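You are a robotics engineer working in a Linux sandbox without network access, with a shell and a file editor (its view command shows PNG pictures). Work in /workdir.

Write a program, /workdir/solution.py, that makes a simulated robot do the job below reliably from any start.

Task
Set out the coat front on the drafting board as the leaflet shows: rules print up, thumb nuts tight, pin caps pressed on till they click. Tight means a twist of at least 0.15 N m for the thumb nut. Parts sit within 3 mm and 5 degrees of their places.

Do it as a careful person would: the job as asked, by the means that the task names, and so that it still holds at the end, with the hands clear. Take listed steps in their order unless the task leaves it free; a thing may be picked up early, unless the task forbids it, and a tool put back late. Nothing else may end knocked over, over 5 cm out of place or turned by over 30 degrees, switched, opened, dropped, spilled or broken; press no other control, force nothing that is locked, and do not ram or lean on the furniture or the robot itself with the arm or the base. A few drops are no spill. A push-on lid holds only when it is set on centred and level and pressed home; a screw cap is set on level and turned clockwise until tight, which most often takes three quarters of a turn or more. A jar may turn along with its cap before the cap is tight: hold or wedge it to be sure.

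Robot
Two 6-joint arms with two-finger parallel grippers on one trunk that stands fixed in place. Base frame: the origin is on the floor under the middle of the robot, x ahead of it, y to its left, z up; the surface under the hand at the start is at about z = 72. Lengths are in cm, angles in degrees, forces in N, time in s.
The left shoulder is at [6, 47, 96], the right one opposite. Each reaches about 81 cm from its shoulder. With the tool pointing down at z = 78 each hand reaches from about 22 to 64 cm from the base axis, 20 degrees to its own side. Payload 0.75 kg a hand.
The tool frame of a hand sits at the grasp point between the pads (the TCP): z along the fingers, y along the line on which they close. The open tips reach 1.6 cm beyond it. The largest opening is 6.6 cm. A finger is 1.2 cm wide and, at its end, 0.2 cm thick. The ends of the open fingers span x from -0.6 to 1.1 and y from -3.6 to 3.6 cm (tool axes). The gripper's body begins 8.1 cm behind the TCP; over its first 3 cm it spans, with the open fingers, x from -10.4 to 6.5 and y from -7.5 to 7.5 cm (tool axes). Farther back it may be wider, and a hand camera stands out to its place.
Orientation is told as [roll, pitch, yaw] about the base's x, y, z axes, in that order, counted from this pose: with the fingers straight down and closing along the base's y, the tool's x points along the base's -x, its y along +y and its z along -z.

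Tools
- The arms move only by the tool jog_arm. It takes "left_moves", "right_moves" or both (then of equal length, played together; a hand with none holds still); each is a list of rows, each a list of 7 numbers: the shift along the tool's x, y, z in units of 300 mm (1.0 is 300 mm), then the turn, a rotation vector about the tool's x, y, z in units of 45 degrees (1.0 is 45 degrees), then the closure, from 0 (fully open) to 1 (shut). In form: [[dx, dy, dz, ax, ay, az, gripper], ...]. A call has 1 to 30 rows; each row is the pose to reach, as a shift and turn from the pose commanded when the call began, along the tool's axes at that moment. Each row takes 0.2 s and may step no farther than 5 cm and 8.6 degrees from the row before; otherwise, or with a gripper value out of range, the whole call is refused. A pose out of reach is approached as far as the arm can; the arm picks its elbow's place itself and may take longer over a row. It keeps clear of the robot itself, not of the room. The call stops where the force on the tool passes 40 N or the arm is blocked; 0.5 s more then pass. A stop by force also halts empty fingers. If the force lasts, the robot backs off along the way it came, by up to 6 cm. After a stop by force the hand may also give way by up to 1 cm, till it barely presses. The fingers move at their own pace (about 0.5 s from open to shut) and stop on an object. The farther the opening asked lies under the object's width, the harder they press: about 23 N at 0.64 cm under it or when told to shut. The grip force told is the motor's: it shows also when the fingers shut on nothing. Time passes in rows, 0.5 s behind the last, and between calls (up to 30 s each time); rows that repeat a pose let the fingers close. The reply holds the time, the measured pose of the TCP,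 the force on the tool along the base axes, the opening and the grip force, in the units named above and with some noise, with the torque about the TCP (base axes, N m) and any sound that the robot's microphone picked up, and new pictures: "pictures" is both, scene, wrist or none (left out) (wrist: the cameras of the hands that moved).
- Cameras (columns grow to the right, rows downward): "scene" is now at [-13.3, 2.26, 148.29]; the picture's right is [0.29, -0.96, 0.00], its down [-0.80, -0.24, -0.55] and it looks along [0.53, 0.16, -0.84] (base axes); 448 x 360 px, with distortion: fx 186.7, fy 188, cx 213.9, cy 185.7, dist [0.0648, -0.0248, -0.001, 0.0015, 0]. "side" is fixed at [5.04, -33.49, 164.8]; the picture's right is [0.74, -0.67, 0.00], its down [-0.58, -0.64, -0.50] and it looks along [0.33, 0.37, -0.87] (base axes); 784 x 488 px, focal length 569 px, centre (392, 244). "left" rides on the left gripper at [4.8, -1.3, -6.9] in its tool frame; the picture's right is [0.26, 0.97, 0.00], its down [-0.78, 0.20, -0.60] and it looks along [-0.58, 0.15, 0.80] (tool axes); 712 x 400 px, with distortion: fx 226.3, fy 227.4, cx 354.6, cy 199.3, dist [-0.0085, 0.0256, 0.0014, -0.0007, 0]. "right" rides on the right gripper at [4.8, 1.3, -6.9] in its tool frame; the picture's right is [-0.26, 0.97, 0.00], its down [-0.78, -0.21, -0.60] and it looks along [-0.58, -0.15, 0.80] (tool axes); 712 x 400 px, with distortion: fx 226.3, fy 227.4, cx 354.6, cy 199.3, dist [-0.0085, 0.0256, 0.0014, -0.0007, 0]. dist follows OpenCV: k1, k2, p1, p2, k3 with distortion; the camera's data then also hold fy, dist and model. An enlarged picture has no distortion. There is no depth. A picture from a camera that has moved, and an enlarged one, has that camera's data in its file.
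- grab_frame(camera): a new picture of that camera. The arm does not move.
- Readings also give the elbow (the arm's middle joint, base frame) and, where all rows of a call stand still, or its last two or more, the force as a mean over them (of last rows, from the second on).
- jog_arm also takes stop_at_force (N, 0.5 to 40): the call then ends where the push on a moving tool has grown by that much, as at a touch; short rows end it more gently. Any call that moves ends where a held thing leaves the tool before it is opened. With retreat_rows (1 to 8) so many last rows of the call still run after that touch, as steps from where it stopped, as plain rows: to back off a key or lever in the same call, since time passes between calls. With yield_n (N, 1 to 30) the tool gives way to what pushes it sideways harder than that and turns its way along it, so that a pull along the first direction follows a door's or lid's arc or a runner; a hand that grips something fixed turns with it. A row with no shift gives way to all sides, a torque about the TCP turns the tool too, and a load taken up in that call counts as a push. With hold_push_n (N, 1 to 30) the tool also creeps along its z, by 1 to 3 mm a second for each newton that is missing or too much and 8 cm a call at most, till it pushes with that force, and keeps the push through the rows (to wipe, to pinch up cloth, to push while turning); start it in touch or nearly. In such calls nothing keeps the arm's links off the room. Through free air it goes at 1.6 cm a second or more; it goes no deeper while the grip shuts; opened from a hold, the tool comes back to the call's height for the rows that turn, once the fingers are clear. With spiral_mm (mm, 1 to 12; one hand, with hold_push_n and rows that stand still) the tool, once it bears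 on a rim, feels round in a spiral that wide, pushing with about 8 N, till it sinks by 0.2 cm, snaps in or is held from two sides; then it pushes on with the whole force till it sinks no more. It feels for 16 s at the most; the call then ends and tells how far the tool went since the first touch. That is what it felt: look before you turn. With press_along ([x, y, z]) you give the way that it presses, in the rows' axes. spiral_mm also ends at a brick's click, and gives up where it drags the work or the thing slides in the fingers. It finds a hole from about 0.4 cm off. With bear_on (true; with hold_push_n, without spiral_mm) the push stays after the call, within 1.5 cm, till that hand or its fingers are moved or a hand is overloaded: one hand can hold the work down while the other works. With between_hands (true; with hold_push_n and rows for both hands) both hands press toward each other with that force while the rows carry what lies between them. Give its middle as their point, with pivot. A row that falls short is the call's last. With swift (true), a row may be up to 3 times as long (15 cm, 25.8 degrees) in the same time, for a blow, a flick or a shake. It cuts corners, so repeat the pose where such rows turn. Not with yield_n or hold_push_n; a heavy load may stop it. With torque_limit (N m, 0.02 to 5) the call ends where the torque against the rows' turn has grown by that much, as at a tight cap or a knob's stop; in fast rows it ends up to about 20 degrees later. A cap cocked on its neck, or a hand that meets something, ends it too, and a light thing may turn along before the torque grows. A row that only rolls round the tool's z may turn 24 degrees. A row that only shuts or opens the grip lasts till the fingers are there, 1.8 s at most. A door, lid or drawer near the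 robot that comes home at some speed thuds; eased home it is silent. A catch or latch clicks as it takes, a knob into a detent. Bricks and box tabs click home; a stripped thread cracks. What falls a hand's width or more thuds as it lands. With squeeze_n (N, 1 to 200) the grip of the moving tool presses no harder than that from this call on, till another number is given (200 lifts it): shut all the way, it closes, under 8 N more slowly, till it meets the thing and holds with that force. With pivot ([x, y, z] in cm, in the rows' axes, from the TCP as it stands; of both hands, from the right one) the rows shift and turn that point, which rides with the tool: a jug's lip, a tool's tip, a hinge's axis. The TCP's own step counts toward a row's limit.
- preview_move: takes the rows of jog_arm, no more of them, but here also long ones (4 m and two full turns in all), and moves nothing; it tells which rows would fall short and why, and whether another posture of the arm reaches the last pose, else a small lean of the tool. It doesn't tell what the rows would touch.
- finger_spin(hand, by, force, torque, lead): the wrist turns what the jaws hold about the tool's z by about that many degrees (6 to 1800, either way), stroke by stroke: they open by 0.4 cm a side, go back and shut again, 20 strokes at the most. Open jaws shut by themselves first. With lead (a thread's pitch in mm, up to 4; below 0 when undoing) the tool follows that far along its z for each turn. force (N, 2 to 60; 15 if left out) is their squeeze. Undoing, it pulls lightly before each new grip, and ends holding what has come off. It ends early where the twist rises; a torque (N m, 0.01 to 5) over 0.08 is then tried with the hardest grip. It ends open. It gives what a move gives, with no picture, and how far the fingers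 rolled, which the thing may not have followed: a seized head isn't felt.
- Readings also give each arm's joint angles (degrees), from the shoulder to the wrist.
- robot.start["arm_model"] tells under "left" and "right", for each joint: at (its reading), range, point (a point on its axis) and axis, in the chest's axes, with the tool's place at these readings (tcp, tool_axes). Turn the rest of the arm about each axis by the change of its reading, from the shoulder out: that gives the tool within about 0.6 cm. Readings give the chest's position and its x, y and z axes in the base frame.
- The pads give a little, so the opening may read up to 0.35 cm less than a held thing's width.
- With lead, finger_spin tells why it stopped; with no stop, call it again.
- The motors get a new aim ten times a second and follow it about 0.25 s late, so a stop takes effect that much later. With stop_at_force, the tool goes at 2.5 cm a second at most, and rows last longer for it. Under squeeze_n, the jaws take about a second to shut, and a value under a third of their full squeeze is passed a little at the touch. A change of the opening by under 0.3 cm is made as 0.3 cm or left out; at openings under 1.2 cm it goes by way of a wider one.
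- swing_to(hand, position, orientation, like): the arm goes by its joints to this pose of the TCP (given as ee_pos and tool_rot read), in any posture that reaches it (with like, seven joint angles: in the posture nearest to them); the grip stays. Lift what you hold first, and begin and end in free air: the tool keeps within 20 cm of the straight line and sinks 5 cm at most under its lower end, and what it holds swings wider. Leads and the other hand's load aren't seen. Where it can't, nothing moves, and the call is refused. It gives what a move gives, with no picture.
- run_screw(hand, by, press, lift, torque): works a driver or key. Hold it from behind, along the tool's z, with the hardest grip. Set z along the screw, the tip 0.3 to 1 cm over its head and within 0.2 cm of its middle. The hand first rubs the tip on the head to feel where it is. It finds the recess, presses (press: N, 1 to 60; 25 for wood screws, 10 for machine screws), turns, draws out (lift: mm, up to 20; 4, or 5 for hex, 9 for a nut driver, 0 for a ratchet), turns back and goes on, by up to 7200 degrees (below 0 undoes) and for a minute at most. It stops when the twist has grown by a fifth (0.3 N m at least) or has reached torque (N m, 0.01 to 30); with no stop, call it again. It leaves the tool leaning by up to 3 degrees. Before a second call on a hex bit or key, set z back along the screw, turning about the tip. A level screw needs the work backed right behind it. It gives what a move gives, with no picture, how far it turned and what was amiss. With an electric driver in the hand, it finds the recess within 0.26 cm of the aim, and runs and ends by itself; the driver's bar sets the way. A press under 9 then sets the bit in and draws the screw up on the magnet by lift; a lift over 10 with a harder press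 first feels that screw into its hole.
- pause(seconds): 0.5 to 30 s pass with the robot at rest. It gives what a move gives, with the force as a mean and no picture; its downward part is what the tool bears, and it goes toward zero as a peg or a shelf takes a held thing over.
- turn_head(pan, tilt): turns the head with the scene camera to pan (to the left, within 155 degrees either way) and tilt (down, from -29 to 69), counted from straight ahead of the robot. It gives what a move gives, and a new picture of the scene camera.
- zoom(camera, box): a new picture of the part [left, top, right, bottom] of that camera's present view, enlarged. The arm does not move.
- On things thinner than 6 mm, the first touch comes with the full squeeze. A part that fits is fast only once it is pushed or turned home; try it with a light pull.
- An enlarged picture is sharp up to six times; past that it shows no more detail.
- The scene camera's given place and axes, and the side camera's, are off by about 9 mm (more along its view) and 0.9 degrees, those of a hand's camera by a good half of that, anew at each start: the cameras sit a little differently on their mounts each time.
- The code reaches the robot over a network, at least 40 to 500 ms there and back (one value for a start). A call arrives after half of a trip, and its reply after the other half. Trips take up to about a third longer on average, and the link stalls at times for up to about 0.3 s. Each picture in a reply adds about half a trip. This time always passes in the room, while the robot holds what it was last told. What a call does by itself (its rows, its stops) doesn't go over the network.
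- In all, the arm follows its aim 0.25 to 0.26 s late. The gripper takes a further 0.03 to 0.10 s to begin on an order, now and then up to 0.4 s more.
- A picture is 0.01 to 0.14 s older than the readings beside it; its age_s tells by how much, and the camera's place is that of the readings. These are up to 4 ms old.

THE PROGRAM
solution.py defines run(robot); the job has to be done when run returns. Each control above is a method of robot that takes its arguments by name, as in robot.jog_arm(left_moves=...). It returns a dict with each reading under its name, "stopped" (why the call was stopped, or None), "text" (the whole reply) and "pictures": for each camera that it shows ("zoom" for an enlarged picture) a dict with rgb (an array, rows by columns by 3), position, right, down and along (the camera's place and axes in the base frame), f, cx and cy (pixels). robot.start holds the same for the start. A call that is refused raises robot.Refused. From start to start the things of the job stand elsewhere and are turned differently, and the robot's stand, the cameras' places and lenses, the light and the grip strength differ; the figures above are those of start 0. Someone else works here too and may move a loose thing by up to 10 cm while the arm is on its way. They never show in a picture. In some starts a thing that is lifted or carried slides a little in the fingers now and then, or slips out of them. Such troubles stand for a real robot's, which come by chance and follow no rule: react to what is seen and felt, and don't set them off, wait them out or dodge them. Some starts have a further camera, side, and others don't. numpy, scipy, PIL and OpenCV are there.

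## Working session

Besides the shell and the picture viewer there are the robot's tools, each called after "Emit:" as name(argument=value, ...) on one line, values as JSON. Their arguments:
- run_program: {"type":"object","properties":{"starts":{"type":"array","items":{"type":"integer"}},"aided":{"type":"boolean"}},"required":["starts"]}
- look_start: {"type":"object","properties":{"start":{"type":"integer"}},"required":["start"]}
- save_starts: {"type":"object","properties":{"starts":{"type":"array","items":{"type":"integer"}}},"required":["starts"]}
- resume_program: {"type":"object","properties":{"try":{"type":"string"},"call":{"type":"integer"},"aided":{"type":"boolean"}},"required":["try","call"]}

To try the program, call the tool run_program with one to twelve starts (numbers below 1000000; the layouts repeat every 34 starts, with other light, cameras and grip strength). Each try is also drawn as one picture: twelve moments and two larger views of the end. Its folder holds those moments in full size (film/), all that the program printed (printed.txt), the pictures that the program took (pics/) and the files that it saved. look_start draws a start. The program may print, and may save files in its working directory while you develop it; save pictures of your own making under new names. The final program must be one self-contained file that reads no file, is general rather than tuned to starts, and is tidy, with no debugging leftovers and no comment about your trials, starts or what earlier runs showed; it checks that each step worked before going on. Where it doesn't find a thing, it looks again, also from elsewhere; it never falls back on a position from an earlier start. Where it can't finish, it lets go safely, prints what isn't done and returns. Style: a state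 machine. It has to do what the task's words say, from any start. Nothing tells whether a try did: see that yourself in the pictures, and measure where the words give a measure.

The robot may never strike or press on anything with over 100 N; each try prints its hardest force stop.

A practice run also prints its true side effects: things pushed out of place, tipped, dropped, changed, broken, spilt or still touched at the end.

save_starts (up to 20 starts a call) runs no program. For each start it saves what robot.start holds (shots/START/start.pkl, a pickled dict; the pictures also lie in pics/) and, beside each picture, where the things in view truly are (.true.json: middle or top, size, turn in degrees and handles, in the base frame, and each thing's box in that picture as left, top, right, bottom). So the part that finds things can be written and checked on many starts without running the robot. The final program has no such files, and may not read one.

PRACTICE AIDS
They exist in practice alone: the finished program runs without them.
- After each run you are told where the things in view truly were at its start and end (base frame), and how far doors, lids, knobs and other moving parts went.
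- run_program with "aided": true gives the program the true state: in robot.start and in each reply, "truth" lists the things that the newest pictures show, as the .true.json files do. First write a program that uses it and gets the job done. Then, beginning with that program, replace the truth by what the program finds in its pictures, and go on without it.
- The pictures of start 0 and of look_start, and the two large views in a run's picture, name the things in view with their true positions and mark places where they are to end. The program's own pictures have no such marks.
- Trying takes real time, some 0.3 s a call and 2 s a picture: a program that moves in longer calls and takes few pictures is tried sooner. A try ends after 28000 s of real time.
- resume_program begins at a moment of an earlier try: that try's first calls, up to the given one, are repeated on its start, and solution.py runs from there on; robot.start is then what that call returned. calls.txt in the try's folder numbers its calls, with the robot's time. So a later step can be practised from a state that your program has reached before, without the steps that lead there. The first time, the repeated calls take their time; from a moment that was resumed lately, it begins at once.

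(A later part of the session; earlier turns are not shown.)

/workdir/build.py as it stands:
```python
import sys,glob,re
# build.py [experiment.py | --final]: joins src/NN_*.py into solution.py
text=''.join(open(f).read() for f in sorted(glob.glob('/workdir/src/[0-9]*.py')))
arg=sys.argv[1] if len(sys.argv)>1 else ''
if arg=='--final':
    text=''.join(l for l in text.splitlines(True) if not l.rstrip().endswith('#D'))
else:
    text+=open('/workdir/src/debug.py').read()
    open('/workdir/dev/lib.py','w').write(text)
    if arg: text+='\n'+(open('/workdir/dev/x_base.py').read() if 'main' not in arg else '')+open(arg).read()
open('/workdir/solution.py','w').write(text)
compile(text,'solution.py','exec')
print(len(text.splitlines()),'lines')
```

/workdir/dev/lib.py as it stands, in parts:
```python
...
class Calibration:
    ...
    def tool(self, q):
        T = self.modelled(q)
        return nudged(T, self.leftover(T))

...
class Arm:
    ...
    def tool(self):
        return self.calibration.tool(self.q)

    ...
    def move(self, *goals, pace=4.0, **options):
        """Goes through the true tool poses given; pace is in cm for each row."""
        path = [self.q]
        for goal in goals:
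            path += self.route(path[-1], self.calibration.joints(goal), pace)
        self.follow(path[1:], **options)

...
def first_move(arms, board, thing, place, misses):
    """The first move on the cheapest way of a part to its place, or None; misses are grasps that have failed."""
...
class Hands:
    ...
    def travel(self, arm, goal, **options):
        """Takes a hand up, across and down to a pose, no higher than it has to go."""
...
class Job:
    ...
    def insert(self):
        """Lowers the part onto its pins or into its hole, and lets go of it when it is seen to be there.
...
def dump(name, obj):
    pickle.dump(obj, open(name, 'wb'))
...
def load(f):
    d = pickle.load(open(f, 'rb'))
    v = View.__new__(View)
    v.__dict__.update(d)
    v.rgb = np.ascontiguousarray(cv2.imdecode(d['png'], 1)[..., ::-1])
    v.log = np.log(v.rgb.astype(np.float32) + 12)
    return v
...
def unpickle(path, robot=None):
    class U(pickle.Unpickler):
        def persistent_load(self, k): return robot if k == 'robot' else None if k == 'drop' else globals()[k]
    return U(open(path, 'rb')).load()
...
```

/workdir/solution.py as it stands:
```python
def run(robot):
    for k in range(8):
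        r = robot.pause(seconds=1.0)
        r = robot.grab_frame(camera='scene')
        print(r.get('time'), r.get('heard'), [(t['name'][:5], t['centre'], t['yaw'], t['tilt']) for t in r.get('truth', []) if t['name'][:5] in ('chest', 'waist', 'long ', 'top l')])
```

Emit:
resume_program(try="042_start40", call=337, aided=true)

```text
start 40: the program ran to its end; ended at 620 s after 16 calls; force stops 0; side effects: pocket rule is still touched; picture: runs/044_start40/film.png
truly, at the start (base frame, cm): drafting board middle [39.0, 17.8, 74.2], turned -92.0 degrees; long drafting rule middle [45.2, 56.7, 73.8], turned 1.0 degrees; long drafting rule middle [45.3, 51.5, 73.8], turned 1.0 degrees; top line rule middle [45.6, 41.1, 73.8], turned 1.0 degrees; chest line rule middle [51.0, -11.0, 73.8], turned 0.0 degrees; waist line rule middle [51.0, -6.0, 73.8], turned 0.0 degrees; pocket line rule middle [51.0, -16.0, 73.8], turned 0.0 degrees; lapel rule middle [45.5, 46.3, 73.8], turned 1.0 degrees; armhole template middle [51.6, -23.1, 73.8], turned 0.0 degrees; button peg middle [31.7, -3.9, 74.3], turned 175.0 degrees; button peg middle [27.0, -11.1, 73.5], turned 111.0 degrees; thumb nut middle [39.5, -6.5, 73.5], turned 90.0 degrees; thumb nut middle [39.5, -12.5, 73.5], turned 90.0 degrees; thumb nut middle [39.5, -18.5, 73.5], turned 90.0 degrees; thumb nut middle [40.9, -25.2, 73.5], turned -9.0 degrees; pin cap middle [34.8, -5.9, 73.6], turned 90.0 degrees
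truly, at the end (base frame, cm): drafting board middle [39.0, 17.8, 74.2], turned -92.0 degrees; long drafting rule middle [32.6, 17.6, 74.2], turned -92.0 degrees; long drafting rule middle [45.5, 17.0, 74.2], turned -92.0 degrees; top line rule middle [38.6, 4.3, 74.7], turned -2.0 degrees; chest line rule middle [39.0, 15.6, 74.7], turned -2.0 degrees; waist line rule middle [39.3, 24.9, 74.7], turned -2.0 degrees; pocket line rule middle [33.8, 11.7, 77.8], turned 57.0 degrees; lapel rule middle [45.5, 46.3, 73.8], turned 1.0 degrees; armhole template middle [51.6, -23.1, 73.8], turned 0.0 degrees; button peg middle [31.7, -3.9, 74.3], turned 175.0 degrees; button peg middle [27.0, -11.1, 73.5], turned 111.0 degrees; thumb nut middle [39.5, -6.5, 73.5], turned 90.0 degrees; thumb nut middle [39.5, -12.5, 73.5], turned 90.0 degrees; thumb nut middle [39.5, -18.5, 73.5], turned 90.0 degrees; thumb nut middle [40.9, -25.2, 73.5], turned -9.0 degrees; pin cap middle [34.8, -5.9, 73.6], turned 90.0 degrees
None None [('long ', [32.6, 17.6, 74.2], -92.0, 0), ('long ', [45.5, 17.0, 74.2], -92.0, 0), ('top l', [38.6, 4.3, 74.7], -2.0, 0), ('chest', [39.0, 15.6, 74.7], -2.0, 0), ('waist', [39.3, 24.9, 74.7], -2.0, 0)]
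None None [('long ', [32.6, 17.6, 74.2], -92.0, 0), ('long ', [45.5, 17.0, 74.2], -92.0, 0), ('top l', [38.6, 4.3, 74.7], -2.0, 0), ('chest', [39.0, 15.6, 74.7], -2.0, 0), ('waist', [39.3, 24.9, 74.7], -2.0, 0)]
None None [('long ', [32.6, 17.6, 74.2], -92.0, 0), ('long ', [45.5, 17.0, 74.2], -92.0, 0), ('top l', [38.6, 4.3, 74.7], -2.0, 0), ('chest', [39.0, 15.6, 74.7], -2.0, 0), ('waist', [39.3, 24.9, 74.7], -2.0, 0)]
None None [('long ', [32.6, 17.6, 74.2], -92.0, 0), ('long ', [45.5, 17.0, 74.2], -92.0, 0), ('top l', [38.6, 4.3, 74.7], -2.0, 0), ('chest', [39.0, 15.6, 74.7], -2.0, 0), ('waist', [39.3, 24.9, 74.7], -2.0, 0)]
None None [('long ', [32.6, 17.6, 74.2], -92.0, 0), ('long ', [45.5, 17.0, 74.2], -92.0, 0), ('top l', [38.6, 4.3, 74.7], -2.0, 0), ('chest', [39.0, 15.6, 74.7], -2.0, 0), ('waist', [39.3, 24.9, 74.7], -2.0, 0)]
None None [('long ', [32.6, 17.6, 74.2], -92.0, 0), ('long ', [45.5, 17.0, 74.2], -92.0, 0), ('top l', [38.6, 4.3, 74.7], -2.0, 0), ('chest', [39.0, 15.6, 74.7], -2.0, 0), ('waist', [39.3, 24.9, 74.7], -2.0, 0)]
None None [('long ', [32.6, 17.6, 74.2], -92.0, 0), ('long ', [45.5, 17.0, 74.2], -92.0, 0), ('top l', [38.6, 4.3, 74.7], -2.0, 0), ('chest', [39.0, 15.6, 74.7], -2.0, 0), ('waist', [39.3, 24.9, 74.7], -2.0, 0)]
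None None [('long ', [32.6, 17.6, 74.2], -92.0, 0), ('long ', [45.5, 17.0, 74.2], -92.0, 0), ('top l', [38.6, 4.3, 74.7], -2.0, 0), ('chest', [39.0, 15.6, 74.7], -2.0, 0), ('waist', [39.3, 24.9, 74.7], -2.0, 0)]
```

```bash
cd /workdir && grep -m1 "^#338 " runs/042_start40/text.txt; cat > tmp/r338.py <<'EOF'
import os,sys; os.environ['OFFLINE']='1'; sys.path.insert(0,'dev')
from lib import *
import lib, pickle
M=pickle.load(open('runs/042_start40/moves.pkl','rb'))
job=unpickle('runs/042_start40/ck/00327.pkl')
i=[k for k,m in enumerate(M) if abs(m[8]-610.4)<0.06][0]
arm=job.hands.arms[0]
class R:
    def jog_arm(s,**k): pickle.dump(k,open('tmp/rows338.pkl','wb')); print(len(k['left_moves']),np.round(k['left_moves'][-1],4)); raise SystemExit
arm.robot=R(); arm.q=M[i][1]; arm.command=M[i-1][4]; arm.closure=1.0; arm.opening=1.88; arm.slack.x=M[i-1][10]
job.hands.arm=arm; arm.load=job.thing; arm.hold=job.move.hold if job.move.final else None
mv=first_move(job.hands.arms,job.board,job.thing,job.place,[]); arm.hold=mv.hold
job.hands.travel(arm,arm.calibration.tool(M[i][2]),dwell=1)
EOF
sed -i "s/^import os,sys;/import os,sys,__main__;/" tmp/r338.py; python3 tmp/r338.py; python3 -c "
import pickle,numpy as np
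r=np.array(pickle.load(open('/workdir/tmp/rows338.pkl','rb'))['left_moves']); print(np.round(r[:,:3]*30,1).tolist())"
```

```text
#338 jog_arm {'left_moves': (20, [-0.6762, 0.2467, 0.0485, -0.0522, -0.0026, 1.3134, 1.0]), 'pictures': 'wrist'}
20 [-0.68  0.25  0.05 -0.05 -0.    1.31  1.  ]
[[-1.3, 0.6, 0.5], [-2.5, 1.0, 0.5], [-3.7, 1.4, 0.5], [-4.9, 1.8, 0.5], [-6.0, 2.2, 0.5], [-7.2, 2.6, 0.4], [-8.4, 3.0, 0.4], [-9.6, 3.4, 0.4], [-10.8, 3.8, 0.4], [-12.0, 4.2, 0.3], [-13.1, 4.6, 0.3], [-14.3, 5.0, 0.3], [-15.5, 5.4, 0.2], [-16.7, 5.8, 0.2], [-17.9, 6.2, 0.1], [-19.1, 6.6, 0.1], [-20.0, 6.9, 0.1], [-20.3, 7.0, 0.0], [-20.3, 7.4, 1.5], [-20.3, 7.4, 1.5]]
```

```bash
cd /workdir && python3 - <<'EOF'
import pickle
rows=pickle.load(open('/workdir/tmp/rows338.pkl','rb'))['left_moves']
open('/workdir/solution.py','w').write(f'''
def run(robot):
    r = robot.jog_arm(left_moves={rows!r}, pictures='both')
    print(r.get('time'), r['left_ee_pos'], r.get('heard'), [(t['name'][:5], t['centre'], t['yaw'], t['tilt']) for t in r.get('truth', []) if t['name'][:5] in ('chest', 'waist', 'long ', 'top l', 'pocke')])
''')
EOF
```

```text
(no output)
```

Emit:
resume_program(try="042_start40", call=337, aided=true)

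```text
start 40: the program ran to its end; ended at 611 s after 1 calls; force stops 0; side effects: pocket rule is still touched; picture: runs/045_start40/film.png
truly, at the start (base frame, cm): drafting board middle [39.0, 17.8, 74.2], turned -92.0 degrees; long drafting rule middle [45.2, 56.7, 73.8], turned 1.0 degrees; long drafting rule middle [45.3, 51.5, 73.8], turned 1.0 degrees; top line rule middle [45.6, 41.1, 73.8], turned 1.0 degrees; chest line rule middle [51.0, -11.0, 73.8], turned 0.0 degrees; waist line rule middle [51.0, -6.0, 73.8], turned 0.0 degrees; pocket line rule middle [51.0, -16.0, 73.8], turned 0.0 degrees; lapel rule middle [45.5, 46.3, 73.8], turned 1.0 degrees; armhole template middle [51.6, -23.1, 73.8], turned 0.0 degrees; button peg middle [31.7, -3.9, 74.3], turned 175.0 degrees; button peg middle [27.0, -11.1, 73.5], turned 111.0 degrees; thumb nut middle [39.5, -6.5, 73.5], turned 90.0 degrees; thumb nut middle [39.5, -12.5, 73.5], turned 90.0 degrees; thumb nut middle [39.5, -18.5, 73.5], turned 90.0 degrees; thumb nut middle [40.9, -25.2, 73.5], turned -9.0 degrees; pin cap middle [34.8, -5.9, 73.6], turned 90.0 degrees
truly, at the end (base frame, cm): drafting board middle [39.0, 17.8, 74.2], turned -92.0 degrees; long drafting rule middle [32.6, 17.6, 74.2], turned -92.0 degrees; long drafting rule middle [45.5, 17.0, 74.2], turned -92.0 degrees; top line rule middle [38.6, 4.3, 74.7], turned -2.0 degrees; chest line rule middle [39.0, 15.6, 74.7], turned -2.0 degrees; waist line rule middle [39.3, 24.9, 74.7], turned -2.0 degrees; pocket line rule middle [39.4, 30.5, 76.9], turned -2.0 degrees; lapel rule middle [45.5, 46.3, 73.8], turned 1.0 degrees; armhole template middle [51.6, -23.1, 73.8], turned 0.0 degrees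; button peg middle [31.7, -3.9, 74.3], turned 175.0 degrees; button peg middle [27.0, -11.1, 73.5], turned 111.0 degrees; thumb nut middle [39.5, -6.5, 73.5], turned 90.0 degrees; thumb nut middle [39.5, -12.5, 73.5], turned 90.0 degrees; thumb nut middle [39.5, -18.5, 73.5], turned 90.0 degrees; thumb nut middle [40.9, -25.2, 73.5], turned -9.0 degrees; pin cap middle [34.8, -5.9, 73.6], turned 90.0 degrees
610.3 [37.72, 30.53, 78.21] None [('long ', [32.6, 17.6, 74.2], -92.0, 0), ('long ', [45.5, 17.0, 74.2], -92.0, 0), ('top l', [38.6, 4.3, 74.7], -2.0, 0), ('chest', [39.0, 15.6, 74.7], -2.0, 0), ('waist', [39.3, 24.9, 74.7], -2.0, 0), ('pocke', [39.4, 30.5, 76.9], -2.0, 0)]
```

```bash
cd /workdir && ls && wc -l src/*.py && python3 build.py && ls runs | tail -15
```

```text
build.py
cl
dev
lg
pics
runs
shots
solution.py
src
src_031
src_032
src_035
src_037
start0
tmp
   184 src/10_geometry.py
   135 src/20_view.py
   122 src/30_board.py
   318 src/40_arm.py
    76 src/45_setup.py
   337 src/50_parts.py
   124 src/60_scene.py
   148 src/70_plan.py
   704 src/80_job.py
    88 src/debug.py
  2236 total
2236 lines
042_start40
042_start41
042_start49
042_start50
042_start51
042_start52
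042_start56
042_start57
042_start68
042_start72
042_start76
042_start81
043_start40
044_start40
045_start40
```

```bash
cd /workdir && cat src/80_job.py
```

```text
# ----------------------------------------------------------------------------
# The two hands at work: getting about, finding parts, and fitting them
# ----------------------------------------------------------------------------

SURE = 0.68  # the quality of a fit from which on a part counts as found
TRAY_TOP = 74.5  # nothing on a tray but its parts stands higher
PITCH = 0.1 / (2 * np.pi)  # how far a nut sinks for each radian
TWIST = 0.18  # N m at which a nut counts as tight
RUB = 5.0  # N with which a rule is worked to and fro as it is pressed down


class Hands:
    """One arm works at a time, the other waits out of the way."""

    def __init__(self, robot, board):
        self.board = board
        self.arms = [Arm(robot, name, board) for name in ('left', 'right')]
        self.arm = None
        self.random = np.random.default_rng(0)

    @property
    def clicked(self):
        return any(arm.clicked for arm in self.arms)

    def listen_anew(self):
        for arm in self.arms:
            arm.clicked = False

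    def rest_pose(self, arm):
        return pose(tool_down(0), (30, 50 * arm.side, 100))

    def park(self):
        if self.arm:
            self.travel(self.arm, self.rest_pose(self.arm))
            self.arm.swing(self.arm.told)
        self.arm = None

    def travel(self, arm, goal, **options):
        """Takes a hand up, across and down to a pose, no higher than it has to go."""
        if arm is not self.arm:
            self.park()
            self.arm = arm
            arm.wait()
        terrain, points = Terrain(self.board, without=arm.load), [finger_points(arm.opening, PLAY), BODY]
        if arm.load:
            points.append(apply(inv(arm.hold), arm.load.shape.hull))
        path = np.array([arm.calibration.modelled(q) for q in [arm.q] + arm.route(arm.q, arm.calibration.joints(goal), 1.5)])
        level = (path[:, 2, 3] + 1.2 - terrain.gap(terrain.unknown, carry(path, np.vstack(points)))).max()
        arm.move(*[raised(T, level - T[2, 3]) for T in (arm.tool, goal) if T[2, 3] < level - 0.3], goal, **options)

    def view_of(self, point, distance, lengthwise=None, slant=0.0):
        """A look at a point from about slant off the vertical, with the picture's long side along the heading
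        lengthwise; None if it is out of reach. No two looks are quite alike."""
        yaw, tilt = grid(np.arange(0, 360, 15), np.arange(-30, 51, 10)).T * DEG
        R, whim = tool_down(yaw, tilt), self.random.uniform(0, 0.4, len(yaw))

        def candidates(arm):
            sight = R @ [-0.3, 0.08 * arm.side, 0.95]
            cost = whim + 4 * (np.arccos(-sight[:, 2]) - slant) ** 2 + (0 if lengthwise is None else 4 * np.cos(yaw - lengthwise) ** 2)
            T = poses(R, point - R @ arm.mount[:3, 3] - distance * sight)
            return T, cost + 0.15 * np.abs(arm.calibration.postures(T)[0][:, 5] - arm.q[5])

        arm, T = easiest(self.arms, Terrain(self.board), candidates, finger_points(FULL_OPENING), self.arm)
        if arm is None:
            return None
        if arm.closure and arm is self.arm:
            arm.move(raised(arm.tool, 2.5))
        arm.set_opening(FULL_OPENING)
        self.travel(arm, T, dwell=1, pictures='wrist')
        return arm.look()

    def study(self, shape, T):
        """A look at a part from where its pose shows best."""
        if isinstance(shape, Plate):
            return self.view_of(shape.middle_of(T), 17.5, heading(T[:2, 0]))
        return self.view_of(shape.middle_of(T), 14, slant=25 * DEG)

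    def examine(self, view, shape, fit):
        """A round part's fit made sure of in an enlarged picture, in whichever attitude suits it best."""
        middle = shape.middle_of(fit.T)
        close = self.arm.enlarge(view, middle, 2.4)
        fits = [shape.fit(close, T, shape.doubt(T, 0.3, 0.8, 3), (14, 7, 4, 2)) for T in (fit.T, shape.flipped(fit.T))]
        if max(fits).merit < 0.85 or abs(fit.T[2, 2]) < 0.95:
            fits += shape.attitudes(close, middle, (18, 9, 4, 2), 0.5)
        best = max(fits, key=shape.support)
        log(keep(close, 'examine', best), shape.name, 'examine %.2f -> %.2f' % (fit.merit, best.merit), middle, 'lean %.0f' % (np.arccos(np.clip(best.T[2, 2], -1, 1)) / DEG))  #D
        return best

    def scan(self, view, point, shapes):
        """Adds the parts that a view shows around a point to the known things."""
        ground = BOARD_Z + 0.3 if self.board.under(point) else TABLE_Z + 0.8
        for shape in shapes:
            for fit in shape.detect(view, np.r_[point[:2], ground + 0.7 * isinstance(shape, Plate)], 20):
                if fit.merit >= 0.4 and fit.in_sight >= 0.6:
                    self.consider(view, shape, fit)

    def consider(self, view, shape, fit):
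        """Takes a fit for a new thing, or for a better sight of a doubtful one, unless a known thing explains it."""
        things, middle = self.board.things, shape.middle_of(fit.T)
        near = [thing for thing in things if thing.covers(middle, 0.7)]
        doubtful = [thing for thing in near if thing.shape is shape and not thing.place and thing.quality < SURE]
        if any(thing.shape is shape or fit.merit < 0.8 for thing in near if thing not in doubtful):
            return
        if isinstance(shape, Round):
            fit = self.examine(view, shape, fit)
        quality = fit.merit * min(1.0, fit.in_sight + 0.15)
        log('  scan', shape.name, '%.2f %.2f' % (fit.merit, fit.in_sight), shape.middle_of(fit.T))  #D
        if quality > max([0.55] + [thing.quality for thing in doubtful]):
            things[:] = [thing for thing in things if thing not in doubtful] + [Thing(shape, at_rest(shape, fit.T), quality)]
            if quality >= SURE:
                self.board.found_at.append(apply(fit.T, shape.hull))

    def refit(self, view, shape, T, prior, reaches=(8, 4, 2), either_way=False):
        """The pose of a part near T; that of a round one from an enlarged picture, and if asked, either way up."""
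        fit = shape.best_fit(view, T, prior, 8, reaches)
        if isinstance(shape, Round) and fit.merit > 0.15:
            view = self.arm.enlarge(view, shape.middle_of(fit.T), shape.height / 2 + 1.0 + 0.4 * either_way)
            moved = view.tool @ inv(self.arm.tool)
            fit = max(shape.fit(view, moved @ start, prior, reaches, moved @ T) for start, reaches in ((fit.T, (10, 5, 3, 2)), (T, (24, 12, 6, 3, 2))))
            if either_way:
                other = shape.flipped(fit.T)
                fit = max(fit, shape.fit(view, other, shape.doubt(other, 0.3, 0.3, 3), (10, 5, 3, 2)), key=shape.support)
            fit.T = inv(moved) @ fit.T
        log(keep(view, 'refit', fit), shape.name, 'refit %.2f %.2f' % (fit.merit, fit.in_sight), tw(twist_between(T, fit.T)))  #D
        return fit

    def check_hold(self):
        """Finds how the part sits in the fingers, between which it can only slide and swivel; False if it isn't seen."""
        arm, shape = self.arm, self.arm.load.shape
        view = arm.look()
        T = arm.held
        lever = twists_about(apply(view.tool, [PAD, 0, TIP - 0.3]), view.tool[:3, :3], T[:3, 3])
        spread = lever @ np.diag([0.3, 0.12, 0.25, 1.2 * DEG, 4 * DEG, 1.2 * DEG]) ** 2 @ lever.T
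        if isinstance(shape, Round):
            spread[3:, 3:] += np.outer(T[:3, 2], T[:3, 2]) * (12 * DEG) ** 2
        fit = self.refit(view, shape, T, np.linalg.inv(spread))
        log('   board', view.board_fit.seen, view.board_fit.agreeing, tw(twist_between(self.board.T, view.board_fit.T)))  #D
        if fit.merit > 0.4:
            arm.hold = inv(fit.T) @ view.tool
        return fit.merit > 0.4

    def lower(self, target, heights, free_above):
        """Takes the held part down through heights above target, keeping it in line, until it is held up."""
        arm, bias = self.arm, np.zeros(6)
        for height in heights:
            goal = raised(target, height)
            free = height > free_above
            for attempt in range(10 if free else 2):
                arm.move(nudged(goal, bias) @ arm.hold, pace=1.0, touching=not free)
                miss = apply(arm.held, arm.load.shape.holes) - apply(goal, arm.load.shape.holes)
                off, lag = np.linalg.norm(miss[:, :2], axis=1).max(), (arm.tool[2, 3] - (goal @ arm.hold)[2, 3])
                log('    z %.2f' % height, miss.mean(0) * 10, 'off %.2f' % (off * 10), arm.force, arm.reply.get('heard') or '')  #D
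                if (off < 0.06 + 0.007 * attempt and abs(lag) < 0.15) if free else (off < 0.13 or lag > 0.3):
                    break
                if not free:
                    bias = np.clip(bias + 0.5 * twist_between(arm.held, goal) * [1, 1, 0, 0, 0, 1], -0.3, 0.3)
            if not free and lag > 0.42:
                break
        arm.move(raised(nudged(target, bias) @ arm.hold, arm.tool[2, 3] - (target @ arm.hold)[2, 3] - 0.1), pace=1.0, touching=True, pictures='wrist')

    def loosen(self):
        thing, self.arm.load = self.arm.load, None
        if not thing.place:
            thing.T = self.arm.held
        self.arm.grip(thing.shape.width + PLAY)

    def withdraw(self):
        self.arm.move(raised(self.arm.tool, 2.5), pace=2.0, touching=True)

    def put_down(self, target):
        self.lower(target, [0.4, 0.1, -0.15], 0.3)
        self.loosen()
        self.withdraw()

    def reach_down(self, grasp):
        """Lowers the open fingers around a part by small steps; gives how far above grasp they have come to rest."""
        arm, tip = self.arm, apply(grasp, [PAD, 0, TIP])
        aim = 0.5 if self.board.under(tip) else max(0.5, TRAY_TOP - tip[2])
        arm.move(raised(grasp, aim), pace=1.5)
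        arm.settle(raised(grasp, aim), 0.12, 1.0, 4)
        miss, bias = arm.tool[:3, 3] - grasp[:3, 3], np.zeros(3)
        for _ in range(int(aim / 0.3) + 5):
            aim = max(aim - 0.33, 0) if aim > 0 else aim - 0.12 * (miss[2] > 0.1)
            arm.move(shifted(raised(grasp, aim), bias), pace=1.0, touching=True)
            before, miss = miss[2], arm.tool[:3, 3] - grasp[:3, 3]
            bias = np.clip(bias - 0.4 * miss * [1, 1, 0], -0.2, 0.2)
            log('    r %.2f' % aim, miss * 10, arm.force)  #D
            if miss[2] - aim > 0.45 and before - miss[2] < 0.08:
                break
            if aim <= 0 and miss[2] < 0.12 and np.linalg.norm(miss[:2]) < 0.16:
                break
        if miss[2] - aim > 0.25:
            arm.move(raised(arm.tool, 0.05), pace=1.0, touching=True)
        log('  down', tw(twist_between(grasp, arm.tool)), arm.force)  #D
        return arm.tool[2, 3] - grasp[2, 3]

    def take(self, thing, grasp):
        """Shuts the fingers, which stand around a thing at the pose grasp; False if they don't find it."""
        arm = self.arm
        arm.grip(0)
        log('  shut', tw(twist_between(grasp, arm.tool)), arm.force, arm.opening, arm.reply[arm.name + '_grasp_force'])  #D
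        if abs(arm.opening - thing.shape.width + 0.15) < 0.3:
            arm.load, arm.hold = thing, inv(thing.T) @ grasp
        else:
            arm.grip(thing.shape.width + PLAY)
        return arm.load is not None

    def draw_board(self, way):
        """Draws the board over the table by short steps, easing its weight a little, and finds it anew."""
        board, length = self.board, np.linalg.norm(way)
        arm, grasp = pin_grip(self.arms, board, way)
        if arm is None:
            return
        arm.set_opening(PIN_WIDTH + PLAY)
        self.travel(arm, raised(board.T @ grasp, 3.5), dwell=1, pictures='wrist')
        arm.look()
        log('slide', arm.name, way, grasp[:3, 3], 'tilt', lean(grasp))  #D
        grasp = board.T @ grasp
        arm.settle(raised(grasp, 1.6), 0.15, 1.0, 3)
        if self.reach_down(grasp) < 0.4:
            board.adrift, moved = True, np.zeros(3)
            try:
                arm.grip(0)
                log('  slide grip', arm.opening, arm.force)  #D
                for pull in np.arange(0.5, length + 3, 0.4):
                    arm.move(shifted(grasp, pull * way / length + 0.6 * UP), pace=1.0, touching=True)
                    moved = (arm.tool[:3, 3] - grasp[:3, 3]) * [1, 1, 0]
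                    log('  slid %.1f' % pull, arm.tool[:3, 3] - grasp[:3, 3], arm.opening, arm.force)  #D
                    if np.linalg.norm(moved) > length:
                        break
                arm.move(arm.tool, pace=1.0, touching=True)
            finally:
                board.move_to(shifted(board.T, moved))
                arm.grip(PIN_WIDTH + PLAY)
        self.withdraw()
        self.view_of(board.T[:3, 3], 20)

    def turn_about(self, axis, hold, start, end, **options):
        """Swings the hand about the z of axis from one angle to another, sinking as a nut's thread does."""
        angles = np.linspace(start, end, int(abs(end - start) / (7.3 * DEG)) + 2)[1:]
        self.arm.follow([self.arm.calibration.joints(axis @ flat(0, 0, angle * PITCH, angle) @ hold) for angle in angles], **options)

    def stroke(self, nut, hold, sweep):
        """Turns the held nut clockwise and lets go of it. Gives the angle turned, and what speaks for a tight nut:
        1 if it has withstood the twist, and half of that if it has thrown the fingers off."""
        arm, refusal = self.arm, 0.0
        try:
            self.turn_about(nut, hold, 0, -sweep, touching=True, torque_limit=TWIST)
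        except Resistance:
            refusal = 1.0
        except Slip:
            refusal = 0.5
        arm.load = None
        angle = -wrap(heading((inv(nut) @ arm.tool @ inv(hold))[:2, 0]) + sweep / 2) + sweep / 2
        log('  stroke %.0f of %.0f' % (angle / DEG, sweep / DEG), refusal, (inv(nut) @ arm.tool @ inv(hold))[:3, 3] * 10, arm.force, arm.reply[arm.name + '_ft_torque'], arm.opening, arm.reply.get('heard') or '')  #D
        if arm.opening < NUT.width - 1.0:
            self.withdraw()
        arm.grip(NUT.width + PLAY)
        return angle, refusal

    def approach(self, move, height):
        """Brings the open fingers over a nut that is so high on its stud."""
        move.arm.set_opening(NUT.width + PLAY)
        self.travel(move.arm, raised(self.board.T @ move.target, height + 2) @ move.hold, dwell=1, pictures='wrist')
        move.arm.look()
        move.arm.settle(raised(self.board.T @ move.target, height + 2) @ move.hold, 0.15, 1.0, 2)

    def screw(self, nut, down_to):
        """Turns a nut on its stud stroke by stroke, watching it sink, till it is down to a height or goes no farther.
        Gives its height then, and whether it goes no farther."""
        place, (arm, _, hold, target, _, sweep) = nut.place, nut.place.move
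        height = lowest = nut.T[2, 3] - place.T[2, 3]
        unseen, due, idle, refusals, stuck, in_line = 0, 300 * DEG, 0, 0, False, arm.load is nut
        while True:
            if not in_line:
                self.approach(place.move, height)
            nut.T = T = raised(self.board.T @ target, height)
            if not arm.load:
< truncated lines 281-415 >
...r, key=lambda spot: np.linalg.norm(self.lost_at[:2] - spot[:2]))

    def search(self):
        """Looks over the table till every part is found."""
        for x, y, distance, lengthwise in self.lookouts():
            if not self.missing():
                break
            point = np.array([x, y, BOARD_Z])
            view = self.hands.view_of(point, distance, lengthwise)
            if view:
                log(keep(view, 'search'), 'search', point, [shape.name for shape in self.missing()])  #D
                self.hands.scan(view, point, self.missing())
        self.lost_at, missing = None, self.missing()
        self.forget(lambda thing: thing.quality < SURE and thing.shape not in missing)
        if self.loose(self.place.shape):
            return State.CHOOSE
        self.setbacks[self.place] += PATIENCE // 2
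        return self.setback(State.SEARCH)

    def forget(self, is_doubtful):
        self.things[:] = [thing for thing in self.things if thing.place or not is_doubtful(thing)]

    def lose(self, thing):
        self.things.remove(thing)
        self.lost_at = thing.middle

    def draw_closer(self):
        """Draws a board that stands too far off a little way toward the robot."""
        board = self.board.T
        axis, left = board[:3, np.abs(board[0, :2]).argmax()], DRAW - np.linalg.norm(board[:3, 3] - self.home)
        self.draws = (self.draws - 1) * (left > 0.5)
        if not self.draws:
            return State.CHOOSE
        self.hands.draw_board(-np.sign(axis[0]) * axis * left)
        return State.DRAW_CLOSER

    def choose(self):
        """Picks the next place and a part for it. All nuts are run down before any is tightened."""
        waiting = [place for place in self.places if not place.done]
        if self.draws:
            return State.DRAW_CLOSER
        if not waiting:
            return State.FINISH
        place = min((place for place in waiting if place.shape is waiting[0].shape), key=lambda place: place.settled and place.shape is NUT)
        if place is not self.place:
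            self.place, self.misses = place, []
            self.hands.listen_anew()
        self.thing = next((thing for thing in self.things if thing.place is place), None)
        if self.thing:
            return State.CHECK
        if not self.loose(place.shape) or (self.lost_at is not None and self.missing()):
            return State.SEARCH

        def reluctance(thing):
            stands_high = thing.middle[2] > BOARD_Z + 0.6
            return np.linalg.norm(thing.middle - place.T[:3, 3]) + 50 * (thing.quality < SURE) - 25 * stands_high

        self.thing, self.lost_at = min(self.loose(place.shape), key=reluctance), None
        return State.LOCATE if isinstance(place.shape, Plate) or self.thing.quality < 0.85 or place.move else State.PLAN

    def locate(self):
        """Takes a close look at the part, which may be at its place after all."""
        thing, shape = self.thing, self.thing.shape
        view = self.hands.study(shape, thing.T)
        if not view:
            return State.PLAN
        fit = shape.best_fit(view, thing.T, shape.doubt(thing.T, 0.5, 0.7, 3), 8, (10, 5, 3, 2))
        if isinstance(shape, Round):
            fit = self.hands.examine(view, shape, fit)
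        elif shape.straight:
            fit = shape.slid(view, fit)
        log(keep(view, 'locate', fit), shape.name, 'locate %.2f %.2f' % (fit.merit, fit.in_sight), fit.T[:3, 3], tw(twist_between(thing.T, fit.T)))  #D
        if fit.merit < 0.55:
            self.lose(thing)
            self.hands.scan(view, thing.middle, [shape])
            return self.setback(State.CHOOSE)
        thing.T, thing.quality = at_rest(shape, fit.T), 1.0
        if self.place.move and self.place.gap(fit.T) < self.place.highest:
            thing.place = self.place
            return self.fastening()
        return State.PLAN

    def plan(self):
        """Decides on the part's next move."""
        self.move = first_move(self.hands.arms, self.board, self.thing, self.place, self.misses)
        if self.move: log('plan', self.move.arm.name, 'final' if self.move.final else 'transfer', self.move.target[:3, 3], 'tilts', [lean(T @ self.move.hold) for T in (self.move.source, self.move.target)], 'hold', self.move.hold[:3, 3], 'sweep', round(self.move.sweep / DEG), np.array(first_move.note))  #D
        if not self.move:
            self.forget(lambda other: other is not self.thing and other.quality < 0.85 and self.thing.covers(other.middle, 5))
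            self.setbacks[self.place] += PATIENCE // 4
            return self.setback(State.LOCATE)
        return State.PICK

    def pick(self):
        """Looks at the part once more from just above it, and takes it."""
        thing, shape, (arm, source, hold, *_) = self.thing, self.thing.shape, self.move
        grasp = source @ hold
        back = UP - grasp[:3, 2]
        arm.set_opening(shape.width + PLAY + 0.6)
        self.hands.travel(arm, shifted(grasp, 3.2 * back / np.linalg.norm(back)), dwell=1, pictures='wrist')
        prior = shape.doubt(thing.T, 0.35, 0.25, 2 if abs(thing.T[2, 2]) > 0.99 else 5)
        fit = self.hands.refit(arm.look(), shape, thing.T, prior, (12, 6, 3, 2), either_way=True)
        if fit.merit < 0.45:
            return self.missed(grasp, State.LOCATE)
        thing.T, marks = at_rest(shape, fit.T), np.vstack([shape.middle, shape.holes])
        if np.linalg.norm(apply(thing.T, marks) - apply(source, marks), axis=1).max() > 0.8:
            return self.setback(State.PLAN)
        source = spun(thing.T, source) if isinstance(shape, Round) else thing.T
        grasp, self.move = source @ hold, self.move._replace(source=source)
        arm.set_opening(shape.width + PLAY)
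        short = self.hands.reach_down(grasp)
        taken = short < shape.leeway + 0.06 * min(len(self.misses), 4) and self.hands.take(thing, raised(grasp, short))
        self.hands.withdraw()
        return State.CARRY if taken else self.missed(grasp, State.LOCATE)

    def missed(self, grasp, state):
        self.misses.append(grasp)
        return self.setback(state)

    def target(self):
        """Where the held part is to go; a round one is turned so that the hand comes there as planned."""
        T = self.board.T @ self.move.target
        return spun(T, T @ self.move.hold @ inv(self.arm.hold)) if isinstance(self.thing.shape, Round) else T

    def turn_back(self):
        """Makes the place where the held part came from its target."""
        self.move = self.move._replace(target=inv(self.board.T) @ self.move.source, final=False)

    def carry(self):
        """Brings the part over its target, and sees how it sits in the fingers."""
        height = self.place.entry + 1.0 if self.move.final else 1.5
        self.hands.travel(self.arm, raised(self.target(), height) @ self.arm.hold, dwell=1, pictures='wrist')
        seen = self.hands.check_hold()
        if not self.move.final:
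            return State.SET_DOWN
        if seen:
            return State.INSERT
        self.turn_back()
        return self.missed(self.move.source @ self.move.hold, State.CARRY)

    def set_down(self):
        """Puts the part down where it can be taken with another hold."""
        target = self.target()
        self.hands.put_down(target)
        self.thing.T = target
        return self.setback(State.LOCATE if self.misses or abs(target[2, 2]) < 0.9 else State.PLAN)

    def insert(self):
        """Lowers the part onto its pins or into its hole, and lets go of it when it is seen to be there.
        Where the camera judges a rule worst, along its length, the aim is varied as long as no pin is caught."""
        arm, place, shape = self.arm, self.place, self.thing.shape
        away = -np.r_[arm.tool[:2, 0], 0] / np.linalg.norm(arm.tool[:2, 0])
        shifts = [0, 0, 0.35, -0.35, 0.65, 0] if isinstance(shape, Plate) else [0] * 6
        for attempt in range(6):
            arm.settle(raised(self.target(), place.entry + 0.35) @ arm.hold, 0.15, 0.7, 2)
            arm.wait(pictures='wrist')
            self.hands.check_hold()
            heights = np.r_[place.entry + 0.2, np.arange(place.entry - 0.1, -0.4, -0.3)]
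            self.hands.lower(shifted(self.target(), shifts[0] * away), heights, place.entry + 0.1)
            seen = self.hands.check_hold()
            miss = apply(arm.held, shape.holes) - apply(self.target(), shape.holes)
            off, heights = np.linalg.norm(miss[:, :2], axis=1).max(), miss[:, 2]
            log('  INSERT', shape.name, attempt, seen, 'shift', shifts[0], 'off %.2f height %.2f of %.2f' % (off, heights.max(), place.caught), miss[:, 2])  #D
            if ((seen or attempt) and off < place.margin and heights.max() < place.caught) or (shape is CAP and self.hands.clicked):
                return self.let_go()
            arm.move(raised(arm.tool, max(0.3, place.entry + 0.6 - heights.min())), pace=1.0, touching=True)
            if attempt and heights.max() > place.entry + 1.2:
                break
            shifts = shifts[int(heights.min() > place.caught):]
        self.turn_back()
        return self.missed(self.move.source @ self.move.hold, State.CARRY)

    def let_go(self):
        """The part has reached its place; a nut stays in the fingers to be screwed on."""
        place, thing = self.place, self.thing
        thing.place, place.move, place.presses = place, self.move, 0
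        if thing.shape is NUT:
            thing.T = self.arm.held
            return State.RUN_DOWN
        thing.T = self.board.T @ self.move.target
        self.hands.loosen()
        self.hands.withdraw()
        return State.PRESS if thing.shape is CAP else State.CHECK

    def fastening(self):
        """The state that follows when the part is at its place."""
        place = self.place
        if place.shape is NUT:
            return State.TIGHTEN if place.settled else State.RUN_DOWN
        place.done = place.settled = place.shape is not CAP
        return State.CHOOSE if place.done else State.PRESS

    def check(self):
        """Looks whether the part, which the hand has left, is at its place; a rule that may hang is pressed down."""
        place, thing, shape = self.place, self.thing, self.thing.shape
        threaded = shape is NUT and thing.T[2, 3] < place.T[2, 3] + 0.5
        view = None if threaded else self.hands.study(shape, thing.T)
        if not view:
            return self.fastening()
        fit = self.hands.refit(view, shape, thing.T, shape.doubt(thing.T, 0.15, 0.3, 1.5), either_way=True)
        gap, self.seen_at = place.gap(fit.T) if fit.merit > (0.35 if isinstance(shape, Plate) else 0.5) else np.inf, fit.T
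        log('CHECK', shape.name, '%.2f' % fit.merit, ((apply(fit.T, shape.holes) - apply(thing.T, shape.holes)) * 10).ravel())  #D
        if isinstance(shape, Plate) and gap < np.inf and place.presses < 5:
            if gap > 0.2:
                highest = max(apply(inv(self.board.T) @ fit.T, shape.holes), key=lambda hole: hole[2])
                place.may_hang_on.append(min(PINS, key=lambda pin: np.linalg.norm(highest[:2] - pin)))
            if place.may_hang_on:
                return State.PRESS
        if gap < place.highest or place.settled:
            return self.fastening()
        thing.place = None
        return self.setback(State.LOCATE)

    def run_down(self):
        """Screws the nut on till it nearly touches the rule."""
        height, stuck = self.hands.screw(self.thing, 0.15)
        if height > 0.15 and not stuck:
            return self.setback(State.CHECK)
        if height > 0.5:
            self.thing.place, self.move = None, self.place.move._replace(source=self.thing.T)
            return self.setback(State.PICK)
        self.place.settled = True
        return State.CHOOSE

    def tighten(self):
        """Turns the nut on till it withstands the twist."""
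        height, stuck = self.hands.screw(self.thing, -np.inf)
        self.place.done = stuck and height < 0.35
        return State.CHOOSE if self.place.done else self.setback(State.TIGHTEN)

    def press(self):
        """Presses a cap on till it clicks, or a rule down beside a pin, and feels whether it is down."""
        place, thing, shape = self.place, self.thing, self.thing.shape
        if shape is CAP:
            if not self.hands.clicked:
                self.hands.press(thing, apply(place.T, np.array([UP * (CAP.height + 0.1)])), (10, 6, 4, 4, 3, 3, 3, 3, 3, 3))
            place.done = self.hands.clicked
            return State.CHOOSE if place.done else self.setback(State.CHECK)
        place.presses += 1
        pin, points = place.may_hang_on[-1], apply(self.seen_at, np.c_[shape.spine, np.full(len(shape.spine), shape.height)])
        apart = np.linalg.norm(points - apply(self.board.T, np.r_[pin, 0]), axis=1)
        gap = self.hands.press(thing, points[np.argsort(apart)[:4]], (4, 4)) - place.T[2, 3] - shape.height
        log('  TOUCH', shape.name, pin, '%.2f' % gap)  #D
        if gap < 0.12:
            place.may_hang_on = [other for other in place.may_hang_on if other != pin]
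        return State.CHECK

    def recover(self):
        """After a mishap: lets go of a part that is stuck or gone, backs off, and takes up the work again."""
        arm, thing = self.arm, self.thing
        if not self.places:
            return State.PREPARE
        if self.move:
            self.misses.append(self.move.source @ self.move.hold)
        if arm.load and (thing.place or self.mishaps_in_a_row > 1 or arm.opening < thing.shape.width - 1.0
                         or np.linalg.norm(arm.held[:3, 3] - self.move.source[:3, 3]) < 1.5):
            self.hands.loosen()
            if not thing.place:
                self.lose(thing)
                for place in self.places if self.board.under(thing.middle, 5) else ():
                    place.done &= not isinstance(place.shape, Plate)
        arm.move(raised(arm.tool, 4), pace=2.0, touching=True)
        arm.swing(arm.told)
        return State.CARRY if arm.load else State.CHOOSE

    def finish(self):
        """Puts back what is still in the hand, and takes the hands clear."""
        arm = self.arm
        if arm and arm.load and not self.thing.place and self.mishaps_in_a_row < 2:
            self.turn_back()
            self.hands.travel(arm, raised(self.target(), 1.5) @ arm.hold)
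            self.hands.put_down(self.target())
        if arm and arm.load:
            self.hands.loosen()
        self.hands.park()
        return State.REPORT

    def report(self):
        undone = Counter(place.shape.name for place in self.places if not place.done)
        if not self.places:
            print('Nothing is done: the drafting board could not be made out.')
        elif undone:
            print('Not done:', ', '.join(f'{count} x {name}' for name, count in undone.items()))
        else:
            print('The coat front is set out.')
        return State.END


def run(robot):
    return debug_run(robot)  #D
    Job(robot).run()
```

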